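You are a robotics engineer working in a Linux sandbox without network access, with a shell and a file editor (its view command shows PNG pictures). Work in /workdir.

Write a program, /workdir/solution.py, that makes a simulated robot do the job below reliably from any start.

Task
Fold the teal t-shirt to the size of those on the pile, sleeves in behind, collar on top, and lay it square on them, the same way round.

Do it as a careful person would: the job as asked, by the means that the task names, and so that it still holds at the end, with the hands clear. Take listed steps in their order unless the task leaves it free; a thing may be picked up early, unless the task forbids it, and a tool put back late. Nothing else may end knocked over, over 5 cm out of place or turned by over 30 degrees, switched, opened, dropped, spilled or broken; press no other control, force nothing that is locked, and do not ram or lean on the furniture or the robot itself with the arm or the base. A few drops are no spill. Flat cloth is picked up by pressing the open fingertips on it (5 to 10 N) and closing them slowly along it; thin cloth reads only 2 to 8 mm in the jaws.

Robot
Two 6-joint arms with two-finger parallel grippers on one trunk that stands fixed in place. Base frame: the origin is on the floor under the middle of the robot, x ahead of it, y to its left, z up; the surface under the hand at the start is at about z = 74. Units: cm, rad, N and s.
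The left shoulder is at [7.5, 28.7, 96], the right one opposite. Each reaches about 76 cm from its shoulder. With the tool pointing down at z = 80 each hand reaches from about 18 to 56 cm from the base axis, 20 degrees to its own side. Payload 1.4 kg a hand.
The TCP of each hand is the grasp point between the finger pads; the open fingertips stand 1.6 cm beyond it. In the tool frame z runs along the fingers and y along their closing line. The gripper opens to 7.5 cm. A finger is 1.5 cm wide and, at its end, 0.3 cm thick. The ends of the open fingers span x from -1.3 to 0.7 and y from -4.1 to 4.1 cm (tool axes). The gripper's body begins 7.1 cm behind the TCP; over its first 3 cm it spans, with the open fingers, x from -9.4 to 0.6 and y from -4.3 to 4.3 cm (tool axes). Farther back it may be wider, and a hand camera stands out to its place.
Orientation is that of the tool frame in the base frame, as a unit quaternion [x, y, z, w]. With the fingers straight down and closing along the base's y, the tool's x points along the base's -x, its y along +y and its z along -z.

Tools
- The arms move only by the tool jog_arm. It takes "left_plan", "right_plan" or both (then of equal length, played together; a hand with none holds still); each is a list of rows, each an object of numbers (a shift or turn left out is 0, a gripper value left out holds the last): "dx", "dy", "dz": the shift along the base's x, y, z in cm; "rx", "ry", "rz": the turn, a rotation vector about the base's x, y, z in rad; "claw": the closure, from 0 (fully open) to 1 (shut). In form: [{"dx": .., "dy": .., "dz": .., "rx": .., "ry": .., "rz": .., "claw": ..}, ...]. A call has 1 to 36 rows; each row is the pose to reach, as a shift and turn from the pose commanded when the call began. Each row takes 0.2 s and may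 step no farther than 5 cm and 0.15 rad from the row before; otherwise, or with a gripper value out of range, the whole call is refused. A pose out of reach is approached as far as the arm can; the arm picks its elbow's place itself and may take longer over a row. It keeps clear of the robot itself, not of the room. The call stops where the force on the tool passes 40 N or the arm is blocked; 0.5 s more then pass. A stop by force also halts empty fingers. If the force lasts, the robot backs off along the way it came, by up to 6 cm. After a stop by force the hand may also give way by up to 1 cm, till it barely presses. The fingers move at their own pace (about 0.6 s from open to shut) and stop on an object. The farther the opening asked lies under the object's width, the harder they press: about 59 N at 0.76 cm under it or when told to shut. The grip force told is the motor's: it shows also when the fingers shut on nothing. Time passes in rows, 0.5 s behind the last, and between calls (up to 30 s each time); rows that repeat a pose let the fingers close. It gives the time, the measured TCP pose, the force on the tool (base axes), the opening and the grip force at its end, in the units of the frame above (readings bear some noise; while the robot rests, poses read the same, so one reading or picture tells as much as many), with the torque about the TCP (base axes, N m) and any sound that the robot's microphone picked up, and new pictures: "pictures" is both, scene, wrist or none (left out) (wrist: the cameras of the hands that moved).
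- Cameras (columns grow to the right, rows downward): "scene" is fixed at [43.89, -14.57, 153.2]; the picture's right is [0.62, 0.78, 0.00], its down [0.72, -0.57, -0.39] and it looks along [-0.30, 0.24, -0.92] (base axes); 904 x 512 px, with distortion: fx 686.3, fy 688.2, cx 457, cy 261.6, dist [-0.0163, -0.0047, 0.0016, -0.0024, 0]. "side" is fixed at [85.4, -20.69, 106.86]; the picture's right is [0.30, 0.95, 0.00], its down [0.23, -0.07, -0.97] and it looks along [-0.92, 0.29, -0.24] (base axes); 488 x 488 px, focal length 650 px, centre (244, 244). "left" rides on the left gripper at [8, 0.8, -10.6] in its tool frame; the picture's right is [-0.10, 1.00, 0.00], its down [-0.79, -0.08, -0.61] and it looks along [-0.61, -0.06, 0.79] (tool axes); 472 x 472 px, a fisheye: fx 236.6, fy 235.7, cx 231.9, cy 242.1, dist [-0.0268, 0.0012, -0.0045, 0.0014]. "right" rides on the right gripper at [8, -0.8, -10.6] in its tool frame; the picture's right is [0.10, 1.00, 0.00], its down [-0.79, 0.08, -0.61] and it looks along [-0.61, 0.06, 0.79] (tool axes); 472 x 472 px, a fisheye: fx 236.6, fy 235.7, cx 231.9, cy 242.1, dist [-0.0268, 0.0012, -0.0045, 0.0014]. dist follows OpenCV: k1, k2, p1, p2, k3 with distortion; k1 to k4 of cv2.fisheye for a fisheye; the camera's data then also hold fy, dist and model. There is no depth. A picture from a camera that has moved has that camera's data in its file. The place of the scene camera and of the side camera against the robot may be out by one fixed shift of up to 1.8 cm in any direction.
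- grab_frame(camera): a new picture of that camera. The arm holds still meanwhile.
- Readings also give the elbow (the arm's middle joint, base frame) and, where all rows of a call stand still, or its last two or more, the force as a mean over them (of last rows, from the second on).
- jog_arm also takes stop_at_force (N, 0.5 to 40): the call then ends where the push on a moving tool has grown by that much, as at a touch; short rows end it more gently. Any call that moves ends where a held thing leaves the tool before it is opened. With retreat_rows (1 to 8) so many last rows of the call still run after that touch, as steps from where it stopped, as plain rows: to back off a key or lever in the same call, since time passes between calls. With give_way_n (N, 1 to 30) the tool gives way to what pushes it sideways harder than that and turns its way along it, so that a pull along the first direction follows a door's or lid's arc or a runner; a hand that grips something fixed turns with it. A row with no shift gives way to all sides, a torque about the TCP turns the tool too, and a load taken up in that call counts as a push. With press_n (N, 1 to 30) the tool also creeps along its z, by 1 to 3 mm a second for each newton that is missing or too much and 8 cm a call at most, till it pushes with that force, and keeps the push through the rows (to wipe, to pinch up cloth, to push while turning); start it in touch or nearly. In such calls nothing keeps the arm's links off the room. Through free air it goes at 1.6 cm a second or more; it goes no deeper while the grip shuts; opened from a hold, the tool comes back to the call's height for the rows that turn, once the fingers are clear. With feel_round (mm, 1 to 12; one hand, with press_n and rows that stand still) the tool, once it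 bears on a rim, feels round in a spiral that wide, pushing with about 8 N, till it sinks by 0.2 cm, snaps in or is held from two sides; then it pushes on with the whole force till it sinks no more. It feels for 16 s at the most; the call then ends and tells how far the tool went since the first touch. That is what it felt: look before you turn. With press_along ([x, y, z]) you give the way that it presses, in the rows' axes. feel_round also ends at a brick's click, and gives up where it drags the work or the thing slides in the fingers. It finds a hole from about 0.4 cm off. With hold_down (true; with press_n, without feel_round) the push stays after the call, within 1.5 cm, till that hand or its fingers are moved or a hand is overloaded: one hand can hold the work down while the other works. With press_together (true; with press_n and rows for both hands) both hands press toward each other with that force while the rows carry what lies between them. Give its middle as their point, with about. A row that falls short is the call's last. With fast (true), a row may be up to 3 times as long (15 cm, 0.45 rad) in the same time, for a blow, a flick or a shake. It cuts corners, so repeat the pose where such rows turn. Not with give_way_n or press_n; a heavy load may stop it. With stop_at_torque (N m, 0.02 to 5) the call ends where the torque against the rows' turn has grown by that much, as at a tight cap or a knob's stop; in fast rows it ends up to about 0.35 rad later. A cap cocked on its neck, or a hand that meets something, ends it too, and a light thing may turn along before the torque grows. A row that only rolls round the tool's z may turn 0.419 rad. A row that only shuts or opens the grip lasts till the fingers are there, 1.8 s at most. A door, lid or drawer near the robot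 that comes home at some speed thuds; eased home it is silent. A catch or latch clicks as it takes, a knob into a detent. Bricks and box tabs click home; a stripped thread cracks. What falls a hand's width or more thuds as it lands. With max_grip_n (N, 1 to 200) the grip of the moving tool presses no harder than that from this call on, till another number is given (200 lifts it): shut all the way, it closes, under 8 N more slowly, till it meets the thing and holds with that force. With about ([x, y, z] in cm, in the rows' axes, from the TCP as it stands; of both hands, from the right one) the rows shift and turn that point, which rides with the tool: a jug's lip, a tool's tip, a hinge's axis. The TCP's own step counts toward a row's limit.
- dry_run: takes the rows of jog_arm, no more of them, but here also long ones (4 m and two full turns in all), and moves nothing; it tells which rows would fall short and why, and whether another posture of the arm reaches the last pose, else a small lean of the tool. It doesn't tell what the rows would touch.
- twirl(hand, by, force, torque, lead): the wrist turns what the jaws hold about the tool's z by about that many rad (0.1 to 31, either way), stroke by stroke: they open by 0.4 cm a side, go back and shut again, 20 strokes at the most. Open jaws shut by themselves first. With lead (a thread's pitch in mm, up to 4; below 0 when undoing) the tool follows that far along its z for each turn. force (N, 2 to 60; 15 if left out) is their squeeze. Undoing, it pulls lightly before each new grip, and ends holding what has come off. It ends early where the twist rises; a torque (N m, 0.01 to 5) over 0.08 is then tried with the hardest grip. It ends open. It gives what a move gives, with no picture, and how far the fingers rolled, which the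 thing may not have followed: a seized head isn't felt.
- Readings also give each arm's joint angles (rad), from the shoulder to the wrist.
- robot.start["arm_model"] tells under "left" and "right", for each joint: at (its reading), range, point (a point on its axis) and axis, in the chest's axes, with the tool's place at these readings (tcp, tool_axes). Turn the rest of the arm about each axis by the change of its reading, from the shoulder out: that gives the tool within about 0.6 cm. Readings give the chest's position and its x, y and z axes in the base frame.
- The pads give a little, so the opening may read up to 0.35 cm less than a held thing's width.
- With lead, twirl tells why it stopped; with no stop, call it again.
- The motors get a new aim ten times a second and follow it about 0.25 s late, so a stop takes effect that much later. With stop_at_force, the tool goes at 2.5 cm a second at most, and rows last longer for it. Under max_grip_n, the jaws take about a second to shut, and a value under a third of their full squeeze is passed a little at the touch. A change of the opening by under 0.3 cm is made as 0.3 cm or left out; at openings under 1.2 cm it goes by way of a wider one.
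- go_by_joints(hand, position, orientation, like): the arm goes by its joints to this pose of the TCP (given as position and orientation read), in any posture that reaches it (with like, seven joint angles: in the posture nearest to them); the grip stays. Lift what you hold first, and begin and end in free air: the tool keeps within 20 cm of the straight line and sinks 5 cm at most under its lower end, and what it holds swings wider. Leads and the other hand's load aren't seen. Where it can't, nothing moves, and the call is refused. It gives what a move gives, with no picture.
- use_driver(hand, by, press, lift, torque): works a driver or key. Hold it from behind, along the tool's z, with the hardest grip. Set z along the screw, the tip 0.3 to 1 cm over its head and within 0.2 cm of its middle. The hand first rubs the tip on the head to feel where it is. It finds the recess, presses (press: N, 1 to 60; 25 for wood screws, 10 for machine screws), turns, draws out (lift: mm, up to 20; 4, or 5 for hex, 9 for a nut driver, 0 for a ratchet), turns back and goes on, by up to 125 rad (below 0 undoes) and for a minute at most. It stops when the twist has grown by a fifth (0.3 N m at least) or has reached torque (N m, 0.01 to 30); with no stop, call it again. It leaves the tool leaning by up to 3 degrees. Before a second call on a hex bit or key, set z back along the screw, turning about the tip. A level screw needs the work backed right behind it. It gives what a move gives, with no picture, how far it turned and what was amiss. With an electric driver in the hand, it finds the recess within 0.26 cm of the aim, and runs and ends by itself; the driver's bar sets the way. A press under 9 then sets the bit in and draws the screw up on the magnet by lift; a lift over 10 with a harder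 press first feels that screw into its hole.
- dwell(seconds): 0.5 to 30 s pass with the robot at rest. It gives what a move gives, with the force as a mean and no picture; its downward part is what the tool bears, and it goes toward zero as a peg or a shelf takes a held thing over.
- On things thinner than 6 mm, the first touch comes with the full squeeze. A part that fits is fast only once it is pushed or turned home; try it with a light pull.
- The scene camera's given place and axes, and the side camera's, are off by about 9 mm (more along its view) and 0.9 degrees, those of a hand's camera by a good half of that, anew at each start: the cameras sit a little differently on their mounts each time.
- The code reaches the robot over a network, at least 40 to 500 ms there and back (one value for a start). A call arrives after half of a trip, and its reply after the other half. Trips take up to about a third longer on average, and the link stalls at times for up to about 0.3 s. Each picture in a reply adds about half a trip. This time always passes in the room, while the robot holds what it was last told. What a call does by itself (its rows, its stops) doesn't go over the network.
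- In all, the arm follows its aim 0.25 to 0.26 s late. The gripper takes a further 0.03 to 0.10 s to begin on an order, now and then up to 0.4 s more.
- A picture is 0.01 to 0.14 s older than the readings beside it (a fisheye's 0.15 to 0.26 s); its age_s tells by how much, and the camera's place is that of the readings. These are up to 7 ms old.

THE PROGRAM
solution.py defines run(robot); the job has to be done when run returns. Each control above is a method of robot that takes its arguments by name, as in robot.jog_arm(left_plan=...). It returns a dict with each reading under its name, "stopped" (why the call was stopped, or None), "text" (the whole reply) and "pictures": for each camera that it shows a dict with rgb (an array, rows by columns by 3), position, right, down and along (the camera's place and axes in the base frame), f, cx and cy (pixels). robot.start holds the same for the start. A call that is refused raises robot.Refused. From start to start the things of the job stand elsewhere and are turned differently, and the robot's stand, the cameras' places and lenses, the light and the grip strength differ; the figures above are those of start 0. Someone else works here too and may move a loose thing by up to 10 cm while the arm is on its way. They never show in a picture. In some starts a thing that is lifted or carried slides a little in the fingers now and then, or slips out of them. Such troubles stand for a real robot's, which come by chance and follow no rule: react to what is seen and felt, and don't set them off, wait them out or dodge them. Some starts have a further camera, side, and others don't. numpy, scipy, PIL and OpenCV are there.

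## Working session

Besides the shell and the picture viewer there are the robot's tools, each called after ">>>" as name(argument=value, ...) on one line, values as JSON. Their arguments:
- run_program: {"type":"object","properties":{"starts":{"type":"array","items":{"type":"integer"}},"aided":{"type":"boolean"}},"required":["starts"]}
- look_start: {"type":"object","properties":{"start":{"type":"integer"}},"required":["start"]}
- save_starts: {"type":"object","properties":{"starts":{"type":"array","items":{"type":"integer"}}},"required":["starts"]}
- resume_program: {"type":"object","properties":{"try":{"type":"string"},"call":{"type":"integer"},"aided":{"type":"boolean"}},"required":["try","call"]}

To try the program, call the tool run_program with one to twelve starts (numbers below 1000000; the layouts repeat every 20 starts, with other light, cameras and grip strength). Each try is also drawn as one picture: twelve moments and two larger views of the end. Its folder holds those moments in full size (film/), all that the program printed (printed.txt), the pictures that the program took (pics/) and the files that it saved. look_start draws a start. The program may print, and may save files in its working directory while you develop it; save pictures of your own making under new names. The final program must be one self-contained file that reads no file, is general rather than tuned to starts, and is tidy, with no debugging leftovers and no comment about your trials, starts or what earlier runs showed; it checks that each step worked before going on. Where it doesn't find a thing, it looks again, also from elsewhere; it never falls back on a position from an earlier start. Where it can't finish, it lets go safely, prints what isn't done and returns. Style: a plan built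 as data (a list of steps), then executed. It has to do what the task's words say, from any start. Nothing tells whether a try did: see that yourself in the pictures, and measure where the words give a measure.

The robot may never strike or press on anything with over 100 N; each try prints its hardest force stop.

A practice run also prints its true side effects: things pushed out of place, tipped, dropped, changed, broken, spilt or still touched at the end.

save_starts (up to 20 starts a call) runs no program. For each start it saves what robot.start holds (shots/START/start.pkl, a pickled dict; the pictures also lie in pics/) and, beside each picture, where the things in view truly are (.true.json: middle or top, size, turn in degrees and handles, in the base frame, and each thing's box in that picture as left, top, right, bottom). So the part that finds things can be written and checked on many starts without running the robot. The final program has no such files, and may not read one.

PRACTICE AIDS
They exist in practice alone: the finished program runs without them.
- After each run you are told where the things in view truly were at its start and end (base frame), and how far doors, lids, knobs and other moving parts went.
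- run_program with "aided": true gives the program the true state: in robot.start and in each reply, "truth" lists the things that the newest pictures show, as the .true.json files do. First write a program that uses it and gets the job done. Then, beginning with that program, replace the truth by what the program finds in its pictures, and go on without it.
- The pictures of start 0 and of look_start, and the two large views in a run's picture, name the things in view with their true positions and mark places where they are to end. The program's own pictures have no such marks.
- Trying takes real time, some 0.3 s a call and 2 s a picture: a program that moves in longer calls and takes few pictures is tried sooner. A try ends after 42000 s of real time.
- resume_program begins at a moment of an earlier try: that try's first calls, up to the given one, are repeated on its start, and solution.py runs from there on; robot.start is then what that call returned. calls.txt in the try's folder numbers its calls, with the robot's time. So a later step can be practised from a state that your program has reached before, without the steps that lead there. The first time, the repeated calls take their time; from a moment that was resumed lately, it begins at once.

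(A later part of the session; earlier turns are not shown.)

```bash
cd /workdir && cat src/d_shape.py dev/harness.py dev/build.sh
```

```text
# ------------------------------------------------------------------ shapes

COLLAR = [0, 1.5, 3, 4.85, 6, 7.5], [1.35, 1.25, 0.9, 0, 0.65, 1.15]    # its outline: out from the middle, back


class Frame(NamedTuple):
    """Flat coordinates on a garment: s runs along the angle, t to the right of it."""
    origin: np.ndarray
    angle: float

    def axes(self):
        return np.array([toward(self.angle), toward(self.angle - 90)])

    def point(self, s, t):
        return self.origin + np.array([s, t]) @ self.axes()

    def local(self, points):
        return (points - self.origin) @ self.axes().T


class Outline:
    """A patch on the map."""

    def __init__(self, contour, seen):
        self.mask = cv2.drawContours(np.zeros(seen.shape, np.uint8), [contour], 0, 1, -1) > 0
        self.points = MAP_ORIGIN + contour[:, 0] / MAP_SCALE
        self.area = self.mask.sum() / MAP_SCALE ** 2
        self.centre = MAP_XY[self.mask].mean(0)
        cut_off = cv2.dilate(np.uint8(~seen), np.ones((5, 5)), borderValue=1)[contour[:, 0, 1], contour[:, 0, 0]] > 0
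        self.hidden = cut_off.mean()
        self.edge = self.points[~cut_off]

    @classmethod
    def all_of(cls, mask, seen):
        """The patches of the mask, the largest first."""
        mask = cv2.morphologyEx(np.uint8(mask & seen), cv2.MORPH_OPEN, np.ones((3, 3)))
        contours = cv2.findContours(mask, cv2.RETR_EXTERNAL, cv2.CHAIN_APPROX_NONE)[0]
        return [cls(contour, seen) for contour in sorted(contours, key=cv2.contourArea, reverse=True)
                if cv2.contourArea(contour) > 20 * MAP_SCALE ** 2]

    def hull_sides(self):
        """The straight sides of the convex hull, as pairs of ends, anticlockwise."""
        hull = cv2.approxPolyDP(cv2.convexHull(np.float32(self.points)), 0.45, True)[:, 0].astype(float)
        return list(zip(hull, np.roll(hull, -1, 0)))

    def box(self, angle):
        """The rectangle of the outline, turned about by the angle: its middle as a frame, its length and width."""
        best = None
        for trial in angle + np.arange(-44, 45, 1.0):
            local = Frame(self.centre, trial).local(self.points)
            low, high = np.percentile(local, [4, 96], axis=0)
            misfit = np.minimum(np.abs(np.c_[local - low, local - high]).min(1), 1.5).mean()
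            if best is None or misfit < best[0]:
                best = misfit, Frame(Frame(self.centre, trial).point(*(low + high) / 2), trial), *(high - low)
        return best[1:]


def corner(local, s, t):
    """The point that lies farthest in the direction (s, t)."""
    return local[np.argmax(local @ [s, t])]


def fit_line(points, angle):
    """A frame along the line through most of the points, pointing about along the angle."""
    dx, dy, x, y = cv2.fitLine(np.float32(points), cv2.DIST_HUBER, 0.2, 0.01, 0.01)[:, 0]
    return Frame(np.array([x, y], float), angle + (bearing([dx, dy]) - angle + 90) % 180 - 90)


def collar_frame(outline, guess):
    """The guessed frame, shifted so that it starts between the collar's two points."""
    local = guess.local(outline.points)
    local = local[local[:, 0] < local[np.abs(local[:, 1]) < 6, 0].min() + 5]
    fits = []
    for t in np.arange(-4, 4.1, 0.25):
        near = local[np.abs(local[:, 1] - t) < COLLAR[0][-1]]
        gaps = near[:, 0] - np.interp(np.abs(near[:, 1] - t), *COLLAR)
        fits.append((np.minimum(np.abs(gaps - np.median(gaps)), 0.8).mean() + 0.01 * abs(t), np.median(gaps), t))
    return Frame(guess.point(*min(fits)[1:]), guess.angle)


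def dragged(frame, spot, end):
    """Where a folded shirt, with this frame at its middle, comes to lie when the spot on it is pulled to the end."""
    start, radius = frame.point(*spot), np.linalg.norm(spot)
    askew = np.radians(wrap(bearing(start - frame.origin) - bearing(end - start)))
    left = 2 * np.arctan(np.tan(askew / 2) * np.exp(-np.linalg.norm(end - start) * radius / (radius ** 2 + 64)))
    angle = frame.angle + np.degrees(left - askew)
    return Frame(Frame(end, angle).point(*-np.asarray(spot)), angle)


def free_depth(colours, seen, shirt):
    """From which x to which x the table is clear in front of the robot."""
    colours = cv2.blur(colours, (3, 3)).astype(float) + 4
    tint, light = np.log(colours[..., 0] / colours[..., 2]), colours[..., 1]
    near = cv2.dilate(np.uint8(shirt.mask), np.ones((9, 9))) > 0
    ring = (cv2.dilate(np.uint8(shirt.mask), np.ones((33, 33))) > 0) & ~near & seen
    bare = (np.abs(tint - np.median(tint[ring]) - 0.1) < 0.42) & (light > 0.3 * np.median(light[ring]))
    band = seen & (np.abs(MAP_XY[..., 1]) < 17)
    taken = ((~bare & ~near & band).sum(0) > 0.3 * band.sum(0)) | (band.sum(0) < 40)
    xs = MAP_XY[0, :, 0]
    return (xs[taken & (xs < shirt.centre[0])].max(initial=xs[0]),
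            xs[taken & (xs > shirt.centre[0])].min(initial=xs[-1]))


def find_shirt(colours, seen):
    patches = Outline.all_of(tealness(colours) > 1, seen)
    return patches[0] if patches and patches[0].area > 150 else None


def find_pile(colours, seen):
    """The yellow patch that is a rectangle and bears a print."""
    for patch in Outline.all_of(yellowness(colours) > 1, seen):
        if 250 < patch.area < 500 and patch.area > 0.85 * np.prod(cv2.minAreaRect(np.float32(patch.points))[1]):
            if print_on(patch, colours) is not None:
                return patch
    return None


def print_on(patch, colours):
    """The middle of the orange print on a yellow patch, or None."""
    redness = (colours[..., 0] + 1.0) / (colours[..., 1] + 1.0)
    spots = Outline.all_of(patch.mask & (redness > 1.13 * np.median(redness[patch.mask])), patch.mask)
    return spots[0].centre if spots else None


def slip_of(view, outline, spot, height):
    """By how much a hand above the spot is truly off from where it is taken to be, against the outline.

    Also gives the share of the edges near the spot that do not agree with the outline.
    """
    colours, seen = view.from_above(height)
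    edge = np.concatenate([patch.edge for patch in Outline.all_of(tealness(colours) > 1, seen)] + [np.zeros((0, 2))])
    edge = edge[np.linalg.norm(edge - spot[:2], axis=1) < 16][::2]
    if len(edge) < 15:
        return np.zeros(3), 1.0
    known, rays = cKDTree(outline.points), (edge - view.place[:2]) / (view.place[2] - spot[2])
    weights = np.exp(-(np.linalg.norm(edge - spot[:2], axis=1) / 12) ** 2)

    def gaps(slip):
        return known.query(edge + slip[:2] + rays * slip[2])[0]

    trials = [np.array([x, y, 0.0]) for x in range(-5, 6) for y in range(-5, 6)]
    guess = min(trials, key=lambda slip: np.minimum(gaps(slip), 1.5) @ weights + 0.2 * np.linalg.norm(slip))
    slip = least_squares(lambda slip: np.r_[weights * gaps(slip), slip * [0.15, 0.15, 0.5]], guess + 0.05,
                         loss="soft_l1", f_scale=0.25, diff_step=None, x_scale=1.0).x
    return slip, float((gaps(slip) > 1.0) @ weights / weights.sum())


# ---- development harness
import os, pickle, time, traceback, sys
LOG = []
def _short(v):
    if isinstance(v, np.ndarray): return np.round(v, 2).tolist()
    if isinstance(v, (float, np.floating)): return round(float(v), 2)
    if isinstance(v, Goal): return _short(v.tip)
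    if isinstance(v, dict): return {k: _short(x) for k, x in v.items()}
    if isinstance(v, (tuple, list)): return [_short(x) for x in v]
    return v
def _plain(v):
    if isinstance(v, dict): return {k: _plain(x) for k, x in v.items()}
    if isinstance(v, (tuple, list)): return [_plain(x) for x in v]
    return v
def _stack():
    f, names = sys._getframe(), []
    while f:
        if f.f_code.co_filename == _stack.__code__.co_filename and f.f_code.co_name[0] not in '_<' and f.f_code.co_name not in ('run', 'note', 'call'): names.append(f.f_code.co_name)
        f = f.f_back
    return '/'.join(names[::-1])
def note(tag, **data):
    LOG.append(dict(kind='note', tag=tag, where=_stack(), **_plain(data)))
    open('log.txt', 'a').write(f"  # {tag} {_short(data)}\n")
def spy(job):
    if job.hands['left'].goal.tip[1] > 20:
        p = job.pile.point(11, 0)
        job.hands.move({'left': [Goal(np.array([min(p[0], 36), max(p[1] + 42, -4), 95]), pointing(-80, 20), OPEN)]}, step=4.5)
    job.hands.robot.grab_frame(camera='left')
class Recorder:
    def __init__(s, robot): s.r, s.start, s.Refused, s.t0, s.n, s.truth = robot, robot.start, robot.Refused, time.time(), 0, None
    def __getattr__(s, name):
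        def call(**kw):
            where = _stack()
            if name == 'jog_arm' and any(w in where for w in V.get('film', ())) and 'survey' not in where and 'pinch' not in where: kw = dict(kw, pictures='both')
            rep = getattr(s.r, name)(**kw); s.n += 1; s.truth = rep.get('truth', s.truth)
            LOG.append(dict(kind=name, n=s.n, where=where, args=kw, reply=rep))
            o = f"{s.n} {name} {where} t={rep.get('time_s')} real={time.time()-s.t0:.0f} stop={rep.get('stopped')}"
            if name == 'jog_arm':
                for h in HANDS:
                    if h + '_plan' in kw: o += f" | {h[0]} n={len(kw[h+'_plan'])} p={rep[h+'_position']} F={rep[h+'_wrist_force']} w={rep[h+'_grip_width']} g={rep[h+'_grasp_force']}"
            open('log.txt', 'a').write(o + '\n')
            return rep
        return call
_move, _view, _run = Hands.move, Arm.view, run
def _move2(self, paths, *a, **k):
    _move(self, paths, *a, **k)
    note('miss', **{h: self[h].truly(self[h].joints)[0] - self[h].goal.tip for h in paths})
def _view2(self, picture):
    v = _view(self, picture)
    LOG.append(dict(kind='view', where=_stack(), name=self.name, errors=self.errors.copy(), data={k: x for k, x in v.__dict__.items() if k not in ('edges', 'lengths')}))
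    return v
Hands.move, Arm.view = _move2, _view2
def run(robot):
    number = int(os.getcwd().split('start')[-1].split('_')[0])
    V.update(VARIANTS[(number // 20) % len(VARIANTS)])
    note('variant', **V)
    try:
        _run(Recorder(robot))
    except Exception:
        print(traceback.format_exc().splitlines()[-1][-150:]); open('log.txt', 'a').write(traceback.format_exc())
    finally:
        pickle.dump(LOG, open('log.pkl', 'wb'))
cd /workdir; cat src/[a-e]_*.py dev/variants.py dev/harness.py > solution.py; python -c "import solution"
```

```bash
cd /workdir && cat src/e_job.py
```

```text
# ------------------------------------------------------------------ the job

UP = np.array([0, 0, 1.0])
PILE_TOP = TABLE + 4.2
PRESS = 7.0                 # N on the fingertips while they pinch
DESCENT = [(2.5, 0), (1.5, 0), (0.8, 0), (0.3, 0), (-0.2, 0), (-0.2, 0.33), (-0.2, 0.67), (-0.2, 1)]
LEFT_PARKED = Goal(np.array([33.0, 36, 93]), pointing(-30, 5), OPEN)
SHIRT_VIEWS = [Goal(np.array([30.0, -3, 101]), pointing(5, 22), OPEN),
               Goal(np.array([36.0, -7, 99]), pointing(22, 22), OPEN),
               Goal(np.array([36.0, -14, 99]), pointing(0, 22), OPEN)]
FOLDED_VIEWS = [Goal(np.array([32.0, -1, 99]), pointing(5, 13), OPEN),
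                Goal(np.array([28.0, -8, 101]), pointing(0, 10), OPEN)] + SHIRT_VIEWS
PILE_VIEWS = [Goal(np.array([34.0, -37, 99]), pointing(0, 15), OPEN),
              Goal(np.array([38.0, -30, 100]), pointing(-10, 22), OPEN),
              Goal(np.array([30.0, -44, 100]), pointing(0, 14), OPEN),
              Goal(np.array([30.0, -22, 100]), pointing(0, 14), OPEN)]


class Moved(Trouble):
    """The thing is no longer where it was seen."""


def arch(start, end, rise, count=8):
    """Goals from one place over to the other, as high as the cloth in the hand allows."""
    return [between(start, end, part).moved(UP * rise * (1 - abs(2 * part - 1) ** V["arch"]))
            for part in np.arange(1, count + 1) / count]


def brush(goal, way):
    """Goals that open the fingers and brush the held end over, along the way."""
    return [goal.moved(at(far * way, high), opening=V["open"])
            for far, high in ((0.5, 0), (1.2, 0), (2.0, 0.2), (V["brush"], 0.8), (2.5, 9))]


class Job:
    def __init__(self, robot):
        self.hands = Hands(robot)
        for name in HANDS:
            if name in robot.start["pictures"]:
                self.hands[name].view(robot.start["pictures"][name])
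        self.shirt = self.pile = self.size = self.room = self.seen = None

    # -------------------------------------------------------------- looking

    def survey(self, find, height, stations):
        """Look from one station after another till the whole thing is in sight."""
        colours, seen = np.zeros(MAP_XY.shape[:2] + (3,), np.uint8), np.zeros(MAP_XY.shape[:2], bool)
        for station in stations:
            self.hands.move({"left": [LEFT_PARKED], "right": [station]}, step=4.5, wait=1)
            new, sight = self.hands.view("right").from_above(height)
            colours, seen = np.where(seen[..., None], colours, new), seen | sight
            found = find(colours, seen)
            if found and found.hidden < 0.01:
                break
        if not found or found.hidden > 0.1:
            raise Trouble("it is not in sight")
        self.seen = colours, seen
        return found

    def look_at_shirt(self, height, stations=SHIRT_VIEWS):
        self.shirt = self.survey(find_shirt, height, stations)

    def look_at_pile(self):
        """The pile's frame runs from the middle of its fold toward the collar."""
        outline = self.survey(find_pile, PILE_TOP - 1.2, PILE_VIEWS)
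        frame, *size = outline.box(bearing(outline.centre - print_on(outline, self.seen[0])))
        self.size = np.array(size) + [1.2, 0.8]
        self.pile = Frame(frame.point(-size[0] / 2, 0), frame.angle)
        note("pile", pile=self.pile, size=self.size)

    # -------------------------------------------------------------- handling cloth

    def pinch(self, grips, height):
        """Pinch the cloth at these goals, after a look from close by. Gives how far each hand was off."""
        self.hands.move({name: [goal.moved(6 * UP)] for name, goal in grips.items()}, step=4.5, wait=1)
        slips = {}
        for name, goal in grips.items():
            slips[name], doubt = slip_of(self.hands.view(name), self.shirt, goal.tip, height)
            note("slip", name=name, slip=slips[name], doubt=doubt, goal=goal)
            if doubt > 0.55:
                raise Moved("the shirt has moved")
        grips = {name: goal.moved(-slips[name] * [1, 1, 0]) for name, goal in grips.items()}
        self.hands.move({name: [goal.moved(z * UP, push=part * PRESS) for z, part in DESCENT]
                         for name, goal in grips.items()}, step=2.0)
        for _ in range(4):
            sunk = {name: self.hands[name].goal.tip[2] - self.hands[name].truly(self.hands[name].joints)[0][2]
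                    for name in grips}
            note("sunk", sunk=sunk)
            if max(sunk.values()) < 0.2:
                break
            self.hands.move({name: [self.hands[name].goal.moved(-UP * (depth + 0.2) * (depth >= 0.2))]
                             for name, depth in sunk.items()})
        self.hands.move({name: [self.hands[name].goal._replace(opening=0.0)] for name in grips}, wait=1)
        widths = {name: self.hands[name].opening for name in grips}
        note("held", widths=widths)
        if min(widths.values()) < 0.07:
            raise Trouble("the fingers shut on nothing")
        return {name: self.hands[name].goal._replace(push=0.0) for name in grips}

    def let_go(self, ways):
        self.hands.move({name: brush(self.hands[name].goal, way) for name, way in ways.items()}, step=3.0)

    def first_possible(self, plan, choices):
        """The paths of the first choice that the arms can follow. Each begins with the goal of a pinch."""
        for choice in choices:
            try:
                paths = plan(*choice)
            except OutOfReach as trouble:
                note("unreachable", choice=choice, why=str(trouble))
                continue
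            if self.hands.can_do({name: [path[0].moved(6 * UP), path[0]._replace(push=PRESS)] + path[1:]
                                  for name, path in paths.items()}):
                note("chosen", choice=choice)
                return paths
        raise OutOfReach("the arms would be in each other's way")

    def ground(self, places):
        """The height on which cloth lies at these places; it slopes down from the pile's edges."""
        outside = np.maximum(np.abs(self.pile.local(places) - [self.size[0] / 2, 0]) - self.size / 2, 0)
        return np.interp(np.linalg.norm(outside, axis=-1), [0, 4], [PILE_TOP, TABLE])

    # -------------------------------------------------------------- the steps

    def find_things(self):
        self.look_at_pile()
        self.look_at_shirt(TABLE + 1)
        self.room = free_depth(*self.seen, self.shirt)
        self.hands.view("left")

    def lay_out(self):
        """Lift the shirt by its near shoulder and hem corner; lay it flat, with the near side folded in."""
        first, second = max(self.shirt.hull_sides(), key=lambda side: np.linalg.norm(side[1] - side[0]))
        on_fold = np.abs(Frame(first, bearing(second - first)).local(self.shirt.points)[:, 1]) < 0.8
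        fold = fit_line(self.shirt.points[on_fold], 90)
        local = fold.local(self.shirt.points)
        hem = fold.point(*corner(local[local[:, 0] > local[:, 0].max() - 8], 1, 1) - [2.3, 0.6])
        shoulder = fold.point(local[:, 0].min() + 1.3, 2.3)
        held = self.pinch({"left": self.hands["left"].upright(at(hem, TABLE + 0.2), fold.angle - 185, 4.5),
                           "right": self.hands["right"].upright(at(shoulder, TABLE + 0.2), fold.angle + 2, 5.0)},
                          TABLE + 1)

        near = float(np.clip(min(25.5, self.room[1] - 33.5), max(24.5, self.room[0] + 2.5), 32))
        pile_side = max(self.pile.point(s, -self.size[1] / 2)[1] for s in (0, self.size[0]))
        right = float(np.clip(pile_side + 7.5, V["y"], -11))
        note("place", near=near, right=right, room=self.room)

        def path(name, y, yaw, points):
            return [held[name].moved(7 * UP)] + [Goal(np.array([near + x, y, TABLE + z]), pointing(yaw, lean, 0), 0.0)
                                                 for x, z, lean in points]
        a, h, land = V["hem"]
        left = path("left", right + 39.5, -90, [(20, 24, 25), (V["out"], 39.5, 50), (V["out"], 39.5, 50), (V["out"] - V["back"], 31, 40), (8, 16.5, 10),
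                                                (a, h, 0), ((a + land) / 2 + 0.5, h - 1.5, 0), (land, 1.8, 0)])
        right = path("right", right, 90, [(20, 23, 25), (V["out"], 38.5, 50), (V["out"], 38.5, 50), (V["out"] - V["back"], 28, 40), (8, 11.5, 10),
                                          (V["sh"][0], 3, 0), (V["sh"][0] * 0.3 + V["sh"][1] * 0.7, 2, 0), (V["sh"][1], 1.6, 0)])
        self.hands.move({"left": left[:4], "right": right[:4]}, step=4.5)
        self.hands.move({"left": left[4:], "right": right[4:]})
        self.let_go({"left": toward(0), "right": V["sh"][2] * toward(180)})
        self.look_at_shirt(TABLE + 0.5)

    def body_frame(self):
        """A frame from the middle of the collar toward the hem, and the outline in it."""
        local = Frame(self.shirt.centre, 90).local(self.shirt.points)
        s, t = corner(local[local[:, 0] > local[:, 0].max() - 12], 1, 1)
        side = (local[:, 0] > s - 19) & (local[:, 0] < s - 2) & (local[:, 1] > t - 5)
        far_side = fit_line(self.shirt.points[side], 90)
        frame = collar_frame(self.shirt, Frame(far_side.point(0, -17), far_side.angle))
        return frame, frame.local(self.shirt.points)

    def fold_far_side(self):
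        """Fold the far side and its sleeve in."""
        frame, local = self.body_frame()
        hem = corner(local[local[:, 0] > local[:, 0].max() - 12], 1, 1)
        cuff = corner(local[local[:, 0] < 24], -0.2, 1)
        note("flat", frame=frame, hem=hem, cuff=cuff)
        spots = {"left": hem - V["fhem"], "right": cuff + V["cuff"]}
        held = self.pinch({
            "left": self.hands["left"].upright(at(frame.point(*spots["left"]), TABLE + 0.2), frame.angle - 180, V["fopen"]),
            "right": self.hands["right"].upright(at(frame.point(*spots["right"]), TABLE + 0.2), frame.angle - 18, V["fopen"])},
            TABLE + 0.5)
        paths = {}
        for name, yaw, edge in (("left", frame.angle - 180, V["edges"][0]), ("right", frame.angle, V["edges"][1])):
            s, t = spots[name]
            span = t - V["grab"] - edge
            end = Goal(at(frame.point(s, edge - span + V["loss"]), TABLE + V["fz"]), pointing(yaw, V["farlean"], frame.angle - 90), 0.0)
            paths[name] = arch(held[name], end, 0.8 * span)
        self.hands.move(paths, step=3.0)
        self.let_go({name: toward(frame.angle + 90) for name in HANDS})
        self.look_at_shirt(TABLE + 0.8, FOLDED_VIEWS)

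    def strip_frame(self):
        """As body_frame, once both sides are folded in."""
        local = Frame(self.shirt.centre, 90).local(self.shirt.points)
        middle = np.abs(local[:, 0]) < 16
        angle = np.mean([fit_line(self.shirt.points[middle & (side * local[:, 1] > 0)], 90).angle for side in (1, -1)])
        frame = collar_frame(self.shirt, Frame(self.shirt.centre, angle))
        return frame, frame.local(self.shirt.points)

    def fold_in_half(self):
        frame, local = self.strip_frame()

        def sides(s):
            band = local[np.abs(local[:, 0] - s) < 2.5, 1]
            return np.median(band[band > 0]), np.median(band[band < 0])
        end = local[:, 0].max()
        hem = {side: np.median(local[(local[:, 0] > end - 5) & (np.abs(local[:, 1] - 5 * side) < 1.5), 0]) for side in (1, -1)}
        note("strip", frame=frame, hem=hem, widths=[sides(s) for s in (7, 15, 23, 31, end - 5)])
        shift = np.mean(sides(8)) - np.mean(sides(end - 5))
        turn = frame.angle - 90

        def plan(*hands):
            paths = {}
            for name, t, side, (first, last, inset, inward) in zip(HANDS, sides(end - 5), (1, -1), hands):
                grip = Goal(at(frame.point(hem[side] - inset, t - side * inward), TABLE + 0.3),
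                            pointing(first[0] + turn, first[1], first[2] + turn), V["hopen"])
                land = Goal(at(frame.point(V["lands"] + inset, t + shift + V["hshift"] - side * (inward - 0.3)), TABLE + V["hz"]),
                            pointing(last[0] + turn, last[1], last[2] + turn), 0.0)
                paths[name] = ([grip] + arch(grip, land, V["rise"] * (end - V["lands"]) / 2, 10)
                               + brush(land, toward(frame.angle + 180)))
            return paths
        paths = self.first_possible(plan, [(L1, R1), (L1, R5), (L4, R5), (L4, R6), (L3, R3)])
        held = self.pinch({name: path[0] for name, path in paths.items()}, TABLE + 0.8)
        self.hands.move({name: [goal.moved((held[name].tip - path[0].tip) * [1, 1, 0]) for goal in path[1:]]
                         for name, path in paths.items()})
        self.look_at_shirt(TABLE + 1.5, FOLDED_VIEWS)

    def landings(self, length, width):
        """Frames on or beside the pile where both hands may lay the shirt down, the handiest first."""
        places = []
        for aside in V["asides"]:
            for back in np.arange(-0.65, 0.66, 0.1) * aside:
                frame = Frame(self.pile.point(-back, -aside), self.pile.angle)
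                corners = np.array([frame.point(s, t) for s in (0, length) for t in (-width / 2, width / 2)])
                reach = np.linalg.norm(corners[2] - self.hands["left"].points[0, :2])
                if corners[:, 0].min() > 23.5 and corners[2, 0] < self.room[1] - 2 and reach < 71.5:
                    places.append((aside + 1.5 * abs(back) + 1.0 * max(reach - 63, 0), frame))
        return [frame for _, frame in sorted(places, key=lambda place: place[0])]

    def turn_over(self):
        """Lift the folded shirt by both ends of its fold, and lay it face up, the way round that the pile lies."""
        self.look_at_pile()
        box, length, width = self.shirt.box(-90)
        note("packet", box=box, length=length, width=width)
        half, hang = width / 2 - V["inward"], length + 0.5 - V["deep"]
        start = Frame(box.point(V["deep"] - length / 2, 0), box.angle + 180)

        def plan(place, firsts, lasts):
            top = self.ground(place.point(length, half)) + hang
            low = self.ground(place.point(length, -half)) + hang
            lifted, hung = start.point(-0.85 * hang, 0), place.point(length + V["beyond"], 0)
            stages = [(start.point(-0.08 * hang, 0), TABLE + 7, 0), (start.point(-0.4 * hang, 0), TABLE + 0.78 * hang, 0),
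                      (lifted, TABLE + hang + 2, 0.1)]
            stages += [(lifted + part * (hung - lifted), top + 2, part) for part in (0.3, 0.55, 0.8, 1)]
            stages += [(place.point(length + V["beyond"] - 1.5, 0), (top + low) / 2 - 2, 1),
                       (place.point(length - 4, 0), low - 4.5, 1), (place.point(0.5 * hang, 0), low - 0.45 * hang, 1)]
            paths = {}
            for name, t, first, last in zip(HANDS, (-half, half), firsts, lasts):
                arm = self.hands[name]
                path = [arm.upright(at(start.point(0, t), TABLE + 0.5), start.angle + first, V["wide"])]
                for middle, z, part in stages:
                    angle = start.angle + part * (place.angle - start.angle)
                    path.append(arm.leaning(at(Frame(middle, angle).point(0, t), z),
                                            angle + first + part * (last - first), most=80))
                for s, z in ((V["stop"] + 3.5, 5.5), (V["stop"], V["tz"])):
                    spot = place.point(s, t)
                    path.append(arm.leaning(at(spot, self.ground(spot) + z), place.angle + last))
                paths[name] = path + brush(path[-1], V["tbrush"] * toward(place.angle + 180))
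            return paths
        paths = self.first_possible(plan, [(place, *yaws) for place in self.landings(length, width)[:9:4] for yaws in V["yaws"]])
        held = self.pinch({name: path[0] for name, path in paths.items()}, TABLE + 1.5)
        for first, last in ((1, 8), (8, 13), (13, 99)):
            self.hands.move({name: path[first:last] for name, path in paths.items()}, step=V["tstep"])
        self.look_at_packet()

    def look_at_packet(self):
        """Look at the folded shirt from above where the right hand left it."""
        near = (self.hands["right"].goal.tip[:2] + self.pile.point(self.size[0] / 2, -8)) / 2
        station = Goal(at(np.clip(near, [28, -46], [40, -10]), 100), pointing(0, 14), OPEN)
        self.look_at_shirt(self.ground(MAP_XY) + 1.2, [station] + PILE_VIEWS + FOLDED_VIEWS)

    def drag_onto_pile(self):
        """Pull the shirt by an edge till it lies square on the pile."""
        box, length, width = self.shirt.box(self.pile.angle)
        home = Frame(self.pile.point(self.size[0] / 2, 0), self.pile.angle)
        corners = [(s * length / 2, t * width / 2) for s in (-1, 1) for t in (-1, 1)]

        def misfit(frame):
            return max(np.linalg.norm(frame.point(*spot) - home.point(*spot)) for spot in corners)
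        note("lies", box=box, length=length, width=width, home=home, misfit=misfit(box))
        if misfit(box) < 1.2:
            return
        deep = V["ddeep"]
        grips = [((s, side * (width / 2 - deep)), -90 * side) for side in (1, -1) for s in np.arange(2.5 - length / 2, length / 2 - 6.5)]
        grips += [((deep - length / 2, t), 180) for t in np.arange(2.5 - width / 2, width / 2 - 2)]
        pulls = []
        for spot, out in grips:
            end = home.point(*spot)
            for _ in range(3):
                end = end + home.origin - dragged(box, spot, end).origin
            if abs(wrap(bearing(end - box.point(*spot)) - box.angle - out)) < 75:
                pulls.append((misfit(dragged(box, spot, end)), spot, out, end))
        note("pull", best=min(pulls, key=lambda pull: pull[0], default=None))
        if not pulls or min(pull[0] for pull in pulls) > misfit(box) - 0.7:
            return
        _, spot, out, end = min(pulls, key=lambda pull: pull[0])
        arm, start, yaw = self.hands["right"], box.point(*spot), -90 * (out == 180)
        floor = min(self.ground(box.point(*spot)), PILE_TOP)
        held = self.pinch({"right": arm.upright(at(start, (PILE_TOP if floor > PILE_TOP - 1 else TABLE) + 0.5), box.angle + yaw, V["dwide"])},
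                          self.ground(MAP_XY) + 1.2)["right"]
        way = end - V["short"] * toward(home.angle + out) - start
        far = np.linalg.norm(way)
        stages = [(1.5 / far, V["lift"]), (0.45, V["lift"]), (0.7, V["low"])] if floor < PILE_TOP - 1 else [(0.3, V["low"])]
        path = [arm.leaning(at(start + part * way, PILE_TOP + z), box.angle + part * (home.angle - box.angle) + yaw)
                for part, z in stages + [(1, V["low"])]]
        if len(path) > 2:
            self.hands.move({"right": path[:2]}, step=2.5)
            spy(self)
        self.hands.move({"right": path[-2:]}, step=2.5)
        spy(self)
        self.let_go({"right": V["dbrush"] * toward(home.angle + out)})
        self.look_at_packet()


PLAN = [Job.find_things, Job.lay_out, Job.fold_far_side, Job.fold_in_half, Job.turn_over, Job.drag_onto_pile, Job.drag_onto_pile]


def run(robot):
    job = Job(robot)
    for step in PLAN:
        step(job)
```

>>> run_program(starts=[1203,1239,1251,1268,1286,1300,1333,1352,1377,1381,1402,1430], aided=true)

```text
start 1203: the program ran to its end; ended at 52 s after 77 calls; force stops 0; side effects: tee pile was pushed out of place; picture: runs/013_start1203/film.png
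truly, at the start (base frame, cm): teal t-shirt middle [42.8, 2.5, 75.2], its own corners (two of the hem, then the upper outer ends) [[45.0, 20.9, 75.1], [41.5, 16.9, 74.2], [55.3, 11.0, 74.8], [47.0, -6.3, 74.6]], the middle of its top edge [49.2, -14.0, 74.2], 46% lying open; folded yellow t-shirt middle [48.0, -37.9, 77.1], turned -122.0 degrees; folded white t-shirt middle [47.8, -37.1, 75.0], turned -124.0 degrees
truly, at the end (base frame, cm): teal t-shirt middle [52.0, -9.8, 75.2], its own corners (two of the hem, then the upper outer ends) [[48.1, 9.4, 75.1], [45.9, 4.6, 74.2], [68.2, -2.0, 74.2], [58.2, -16.6, 74.5]], the middle of its top edge [61.2, -26.9, 74.2], 48% lying open; folded yellow t-shirt middle [44.6, -32.7, 77.1], turned -122.0 degrees; folded white t-shirt middle [44.8, -32.3, 75.0], turned -122.0 degrees; checked napkin middle [78.9, -0.5, 75.3], its own corners [[93.1, 14.2, 74.0], [67.3, 17.0, 74.0], [68.0, -17.0, 74.0], [84.2, -18.6, 74.0]], 65% lying open; wooden cruet stand middle [73.6, -34.0, 75.3], turned 90.0 degrees; yellow oil cruet middle [86.0, -30.5, 79.8], turned 90.0 degrees
a move was cut short (stopped in row 1 (right hand): the arm was blocked; the commanded pose is now the measured one)

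start 1239: the program ran to its end; ended at 51 s after 76 calls; force stops 0; side effects: none; picture: runs/013_start1239/film.png
truly, at the start (base frame, cm): teal t-shirt middle [36.5, 5.4, 75.2], its own corners (two of the hem, then the upper outer ends) [[45.9, 21.4, 75.1], [41.1, 19.2, 74.2], [51.4, 8.2, 74.8], [36.9, -4.4, 74.6]], the middle of its top edge [35.7, -12.3, 74.2], 47% lying open; folded yellow t-shirt middle [40.2, -39.7, 77.1], turned -112.0 degrees; folded white t-shirt middle [40.0, -38.9, 75.0], turned -114.0 degrees; wooden cruet stand middle [68.6, -34.0, 75.3], turned 90.0 degrees
truly, at the end (base frame, cm): teal t-shirt middle [36.5, 5.4, 75.2], its own corners (two of the hem, then the upper outer ends) [[45.9, 21.4, 75.1], [41.1, 19.2, 74.2], [51.4, 8.2, 74.8], [36.9, -4.4, 74.6]], the middle of its top edge [35.7, -12.3, 74.2], 47% lying open; folded yellow t-shirt middle [37.3, -38.2, 77.1], turned -105.0 degrees; folded white t-shirt middle [37.2, -38.1, 75.0], turned -109.0 degrees; checked napkin middle [73.9, -0.5, 75.3], its own corners [[88.1, 14.2, 74.0], [62.3, 17.0, 74.0], [63.0, -17.0, 74.0], [79.2, -18.6, 74.0]], 65% lying open; wooden cruet stand middle [68.6, -34.0, 75.3], turned 90.0 degrees; white salt pot middle [81.0, -24.0, 77.3], turned 90.0 degrees; yellow oil cruet middle [81.0, -30.5, 79.8], turned 90.0 degrees; blue saffron pot middle [79.8, -37.5, 77.3], turned 90.0 degrees

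start 1251: the program ran to its end; ended at 24 s after 61 calls; force stops 0; side effects: none; picture: runs/013_start1251/film.png
truly, at the start (base frame, cm): teal t-shirt middle [36.6, -11.9, 75.2], its own corners (two of the hem, then the upper outer ends) [[40.3, 6.3, 75.1], [36.5, 2.6, 74.2], [49.8, -4.5, 74.9], [40.1, -21.0, 74.6]], the middle of its top edge [41.6, -28.9, 74.2], 47% lying open; folded yellow t-shirt middle [50.4, -49.9, 77.1], turned -87.0 degrees; folded white t-shirt middle [50.5, -49.5, 75.0], turned -89.0 degrees
truly, at the end (base frame, cm): teal t-shirt middle [36.6, -11.9, 75.2], its own corners (two of the hem, then the upper outer ends) [[40.3, 6.3, 75.1], [36.5, 2.6, 74.2], [49.8, -4.5, 74.9], [40.1, -21.0, 74.6]], the middle of its top edge [41.6, -28.9, 74.2], 47% lying open; checked napkin middle [83.9, -10.5, 75.3], its own corners [[98.1, 4.2, 74.0], [72.3, 7.0, 74.0], [73.0, -27.0, 74.0], [89.2, -28.6, 74.0]], 65% lying open; folded yellow t-shirt middle [50.4, -49.9, 77.1], turned -87.0 degrees; folded white t-shirt middle [50.5, -49.5, 75.0], turned -89.0 degrees
the right hand cannot reach [ 63. -59.  84.]

start 1268: the program ran to its end; ended at 53 s after 76 calls; force stops 0; side effects: none; picture: runs/013_start1268/film.png
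truly, at the start (base frame, cm): teal t-shirt middle [42.7, -8.5, 75.2], its own corners (two of the hem, then the upper outer ends) [[49.6, 8.7, 75.1], [45.2, 5.8, 74.2], [57.0, -3.6, 74.8], [44.5, -18.1, 74.6]], the middle of its top edge [44.6, -26.1, 74.2], 47% lying open; folded yellow t-shirt middle [38.4, -49.8, 77.1], turned -105.0 degrees; folded white t-shirt middle [38.2, -49.6, 75.0], turned -107.0 degrees
truly, at the end (base frame, cm): teal t-shirt middle [48.6, -24.4, 75.3], its own corners (two of the hem, then the upper outer ends) [[51.9, -5.6, 75.1], [48.2, -9.2, 74.2], [65.6, -21.4, 74.1], [52.4, -33.6, 74.6]], the middle of its top edge [50.8, -41.8, 74.7], 46% lying open; checked napkin middle [78.9, -10.5, 75.3], its own corners [[93.1, 4.2, 74.0], [67.3, 7.0, 74.0], [68.0, -27.0, 74.0], [84.2, -28.6, 74.0]], 65% lying open; folded white t-shirt middle [38.8, -48.2, 75.0], turned -111.0 degrees; folded yellow t-shirt middle [39.0, -49.2, 77.1], turned -109.0 degrees

start 1286: the program ran to its end; ended at 47 s after 76 calls; force stops 0; side effects: none; picture: runs/013_start1286/film.png
truly, at the start (base frame, cm): teal t-shirt middle [33.9, -9.5, 75.2], its own corners (two of the hem, then the upper outer ends) [[41.1, 7.6, 75.1], [36.7, 4.7, 74.2], [48.3, -4.8, 74.8], [35.5, -19.1, 74.6]], the middle of its top edge [35.5, -27.2, 74.2], 47% lying open; folded yellow t-shirt middle [44.9, -46.7, 77.1], turned -95.0 degrees; folded white t-shirt middle [44.7, -46.8, 75.0], turned -98.0 degrees
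truly, at the end (base frame, cm): teal t-shirt middle [34.1, -9.5, 75.2], its own corners (two of the hem, then the upper outer ends) [[41.1, 7.6, 75.1], [36.7, 4.7, 74.2], [48.8, -5.3, 74.5], [35.8, -18.8, 74.6]], the middle of its top edge [36.1, -27.4, 74.2], 47% lying open; checked napkin middle [78.9, -10.5, 75.3], its own corners [[93.1, 4.2, 74.0], [67.3, 7.0, 74.0], [68.0, -27.0, 74.0], [84.2, -28.6, 74.0]], 65% lying open; folded yellow t-shirt middle [43.3, -46.1, 77.1], turned -94.0 degrees; folded white t-shirt middle [43.8, -46.7, 75.0], turned -97.0 degrees; wooden cruet stand middle [73.6, -44.0, 75.3], turned 90.0 degrees

start 1300: the program ran to its end; ended at 43 s after 78 calls; force stops 0; side effects: none; picture: runs/013_start1300/film.png
truly, at the start (base frame, cm): teal t-shirt middle [39.4, 2.7, 75.2], its own corners (two of the hem, then the upper outer ends) [[42.2, 21.0, 75.1], [38.6, 17.2, 74.2], [52.2, 10.7, 74.9], [43.3, -6.2, 74.6]], the middle of its top edge [45.2, -14.0, 74.2], 47% lying open; folded yellow t-shirt middle [45.3, -38.8, 77.1], turned -102.0 degrees; folded white t-shirt middle [45.1, -38.8, 75.0], turned -104.0 degrees
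truly, at the end (base frame, cm): teal t-shirt middle [39.8, 1.3, 75.2], its own corners (two of the hem, then the upper outer ends) [[42.0, 20.0, 75.1], [38.5, 16.0, 74.2], [53.3, 8.9, 74.1], [44.0, -7.3, 74.6]], the middle of its top edge [46.4, -15.9, 74.2], 48% lying open; folded yellow t-shirt middle [42.2, -37.1, 77.1], turned -104.0 degrees; folded white t-shirt middle [42.7, -37.4, 75.0], turned -104.0 degrees; checked napkin middle [78.9, -0.5, 75.3], its own corners [[93.1, 14.2, 74.0], [67.3, 17.0, 74.0], [68.0, -17.0, 74.0], [84.2, -18.6, 74.0]], 65% lying open; wooden cruet stand middle [73.6, -34.0, 75.3], turned 90.0 degrees; white salt pot middle [86.0, -24.0, 77.3], turned 90.0 degrees; yellow oil cruet middle [86.0, -30.5, 79.8], turned 90.0 degrees

start 1333: the program ran to its end; ended at 46 s after 76 calls; force stops 0; side effects: none; picture: runs/013_start1333/film.png
truly, at the start (base frame, cm): teal t-shirt middle [47.9, -3.9, 75.2], its own corners (two of the hem, then the upper outer ends) [[57.4, 12.0, 75.1], [52.6, 9.8, 74.2], [62.8, -1.2, 74.9], [48.2, -13.7, 74.6]], the middle of its top edge [47.0, -21.6, 74.2], 47% lying open; folded yellow t-shirt middle [45.6, -40.3, 77.1], turned -91.0 degrees; folded white t-shirt middle [45.4, -40.1, 75.0], turned -93.0 degrees
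truly, at the end (base frame, cm): teal t-shirt middle [49.2, -5.3, 75.2], its own corners (two of the hem, then the upper outer ends) [[55.9, 11.9, 75.1], [51.7, 9.0, 74.2], [63.2, -0.8, 74.8], [51.1, -14.1, 74.6]], the middle of its top edge [50.7, -22.0, 74.2], 44% lying open; folded yellow t-shirt middle [43.6, -39.4, 77.1], turned -88.0 degrees; folded white t-shirt middle [44.0, -39.7, 75.0], turned -91.0 degrees; checked napkin middle [83.9, -5.5, 75.3], its own corners [[98.1, 9.2, 74.0], [72.3, 12.0, 74.0], [73.0, -22.0, 74.0], [89.2, -23.6, 74.0]], 65% lying open; wooden cruet stand middle [78.6, -39.0, 75.3], turned 90.0 degrees

start 1352: the program ran to its end; ended at 42 s after 80 calls; force stops 0; side effects: none; picture: runs/013_start1352/film.png
truly, at the start (base frame, cm): teal t-shirt middle [30.5, -2.2, 75.2], its own corners (two of the hem, then the upper outer ends) [[37.9, 14.8, 75.1], [33.4, 12.0, 74.2], [44.9, 2.4, 74.9], [32.0, -11.8, 74.6]], the middle of its top edge [31.9, -19.9, 74.2], 47% lying open; folded yellow t-shirt middle [38.1, -39.6, 77.1], turned -104.0 degrees; folded white t-shirt middle [38.0, -39.4, 75.0], turned -106.0 degrees; wooden cruet stand middle [68.6, -39.0, 75.3], turned 90.0 degrees
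truly, at the end (base frame, cm): teal t-shirt middle [30.7, -2.6, 75.1], its own corners (two of the hem, then the upper outer ends) [[37.9, 14.8, 75.1], [33.4, 12.0, 74.2], [48.7, -2.0, 74.1], [32.2, -11.9, 74.6]], the middle of its top edge [31.3, -21.2, 74.2], 52% lying open; folded yellow t-shirt middle [37.6, -38.7, 77.1], turned -104.0 degrees; folded white t-shirt middle [37.4, -38.9, 75.0], turned -107.0 degrees; checked napkin middle [73.9, -5.5, 75.3], its own corners [[88.1, 9.2, 74.0], [62.3, 12.0, 74.0], [63.0, -22.0, 74.0], [79.2, -23.6, 74.0]], 65% lying open; wooden cruet stand middle [68.6, -39.0, 75.3], turned 90.0 degrees; white salt pot middle [81.0, -29.0, 77.3], turned 90.0 degrees; yellow oil cruet middle [81.0, -35.5, 79.8], turned 90.0 degrees

start 1377: the program ran to its end; ended at 54 s after 70 calls; force stops 1, the hardest at 40 N; side effects: tee pile was pushed out of place; picture: runs/013_start1377/film.png
truly, at the start (base frame, cm): teal t-shirt middle [37.2, -8.7, 75.2], its own corners (two of the hem, then the upper outer ends) [[39.5, 9.7, 75.1], [36.0, 5.8, 74.2], [49.8, -0.3, 74.9], [41.4, -17.5, 74.6]], the middle of its top edge [43.5, -25.3, 74.2], 47% lying open; folded yellow t-shirt middle [40.4, -47.6, 77.1], turned -74.0 degrees; folded white t-shirt middle [40.2, -46.8, 75.0], turned -76.0 degrees
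truly, at the end (base frame, cm): teal t-shirt middle [37.1, -8.7, 75.2], its own corners (two of the hem, then the upper outer ends) [[39.5, 9.7, 75.1], [36.0, 5.8, 74.2], [50.1, -0.5, 74.9], [41.3, -17.6, 74.6]], the middle of its top edge [42.7, -25.1, 74.6], 46% lying open; checked napkin middle [73.9, -10.5, 75.3], its own corners [[88.1, 4.2, 74.0], [62.3, 7.0, 74.0], [63.0, -27.0, 74.0], [79.2, -28.6, 74.0]], 65% lying open; folded yellow t-shirt middle [34.5, -41.6, 77.1], turned -32.0 degrees; folded white t-shirt middle [34.2, -41.6, 75.0], turned -37.0 degrees; wooden cruet stand middle [68.6, -44.0, 75.3], turned 90.0 degrees; white salt pot middle [81.0, -34.0, 77.3], turned 90.0 degrees
a move was cut short (stopped in row 7 (right hand): the force on the tool passed its limit at 40 N (the readings are from after the stop); the commanded pose is now the measured one)

start 1381: the program ran to its end; ended at 38 s after 70 calls; force stops 0; side effects: tee pile was pushed out of place; picture: runs/013_start1381/film.png
truly, at the start (base frame, cm): teal t-shirt middle [35.4, 1.2, 75.2], its own corners (two of the hem, then the upper outer ends) [[38.2, 19.5, 75.1], [34.6, 15.7, 74.2], [48.2, 9.2, 74.9], [39.3, -7.7, 74.6]], the middle of its top edge [41.2, -15.5, 74.2], 47% lying open; folded yellow t-shirt middle [37.7, -45.8, 77.1], turned -79.0 degrees; folded white t-shirt middle [37.7, -44.8, 75.0], turned -81.0 degrees
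truly, at the end (base frame, cm): teal t-shirt middle [35.4, 1.2, 75.2], its own corners (two of the hem, then the upper outer ends) [[38.2, 19.5, 75.1], [34.6, 15.7, 74.2], [48.2, 9.2, 74.9], [39.3, -7.7, 74.6]], the middle of its top edge [41.2, -15.5, 74.2], 47% lying open; checked napkin middle [73.9, -5.5, 75.3], its own corners [[88.1, 9.2, 74.0], [62.3, 12.0, 74.0], [63.0, -22.0, 74.0], [79.2, -23.6, 74.0]], 65% lying open; folded yellow t-shirt middle [33.1, -39.4, 77.1], turned -39.0 degrees; folded white t-shirt middle [32.8, -39.6, 75.0], turned -42.0 degrees; wooden cruet stand middle [68.6, -39.0, 75.3], turned 90.0 degrees; white salt pot middle [81.0, -29.0, 77.3], turned 90.0 degrees; yellow oil cruet middle [81.0, -35.5, 79.8], turned 90.0 degrees
a move was cut short (out of reach)

start 1402: the program ran to its end; ended at 38 s after 76 calls; force stops 0; side effects: none; picture: runs/013_start1402/film.png
truly, at the start (base frame, cm): teal t-shirt middle [46.5, -1.5, 75.2], its own corners (two of the hem, then the upper outer ends) [[50.9, 16.5, 75.1], [46.9, 13.0, 74.2], [59.9, 5.4, 74.8], [49.7, -10.7, 74.6]], the middle of its top edge [50.9, -18.7, 74.2], 47% lying open; folded yellow t-shirt middle [42.2, -40.6, 77.1], turned -84.0 degrees; folded white t-shirt middle [42.2, -39.9, 75.0], turned -87.0 degrees
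truly, at the end (base frame, cm): teal t-shirt middle [46.8, -2.1, 75.2], its own corners (two of the hem, then the upper outer ends) [[50.2, 16.1, 75.1], [46.6, 12.4, 74.2], [59.9, 5.5, 74.8], [50.1, -10.7, 74.6]], the middle of its top edge [52.4, -19.1, 74.2], 47% lying open; folded yellow t-shirt middle [41.1, -40.2, 77.1], turned -83.0 degrees; folded white t-shirt middle [41.4, -39.9, 75.0], turned -87.0 degrees; checked napkin middle [83.9, -5.5, 75.3], its own corners [[98.1, 9.2, 74.0], [72.3, 12.0, 74.0], [73.0, -22.0, 74.0], [89.2, -23.6, 74.0]], 65% lying open; wooden cruet stand middle [78.6, -39.0, 75.3], turned 90.0 degrees

start 1430: the program ran to its end; ended at 45 s after 76 calls; force stops 0; side effects: none; picture: runs/013_start1430/film.png
truly, at the start (base frame, cm): teal t-shirt middle [33.3, 0.1, 75.2], its own corners (two of the hem, then the upper outer ends) [[39.2, 17.7, 75.1], [34.9, 14.5, 74.2], [47.3, 5.9, 74.8], [35.7, -9.4, 74.6]], the middle of its top edge [36.2, -17.4, 74.2], 48% lying open; folded yellow t-shirt middle [45.3, -40.6, 77.1], turned -74.0 degrees; folded white t-shirt middle [45.2, -39.9, 75.0], turned -76.0 degrees
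truly, at the end (base frame, cm): teal t-shirt middle [33.3, 0.1, 75.2], its own corners (two of the hem, then the upper outer ends) [[39.2, 17.7, 75.1], [34.9, 14.5, 74.2], [47.3, 5.9, 74.8], [35.7, -9.4, 74.6]], the middle of its top edge [36.2, -17.4, 74.2], 48% lying open; folded yellow t-shirt middle [44.8, -40.3, 77.1], turned -74.0 degrees; folded white t-shirt middle [45.4, -39.4, 75.0], turned -77.0 degrees; checked napkin middle [78.9, -5.5, 75.3], its own corners [[93.1, 9.2, 74.0], [67.3, 12.0, 74.0], [68.0, -22.0, 74.0], [84.2, -23.6, 74.0]], 65% lying open; wooden cruet stand middle [73.6, -39.0, 75.3], turned 90.0 degrees; white salt pot middle [86.0, -29.0, 77.3], turned 90.0 degrees
```

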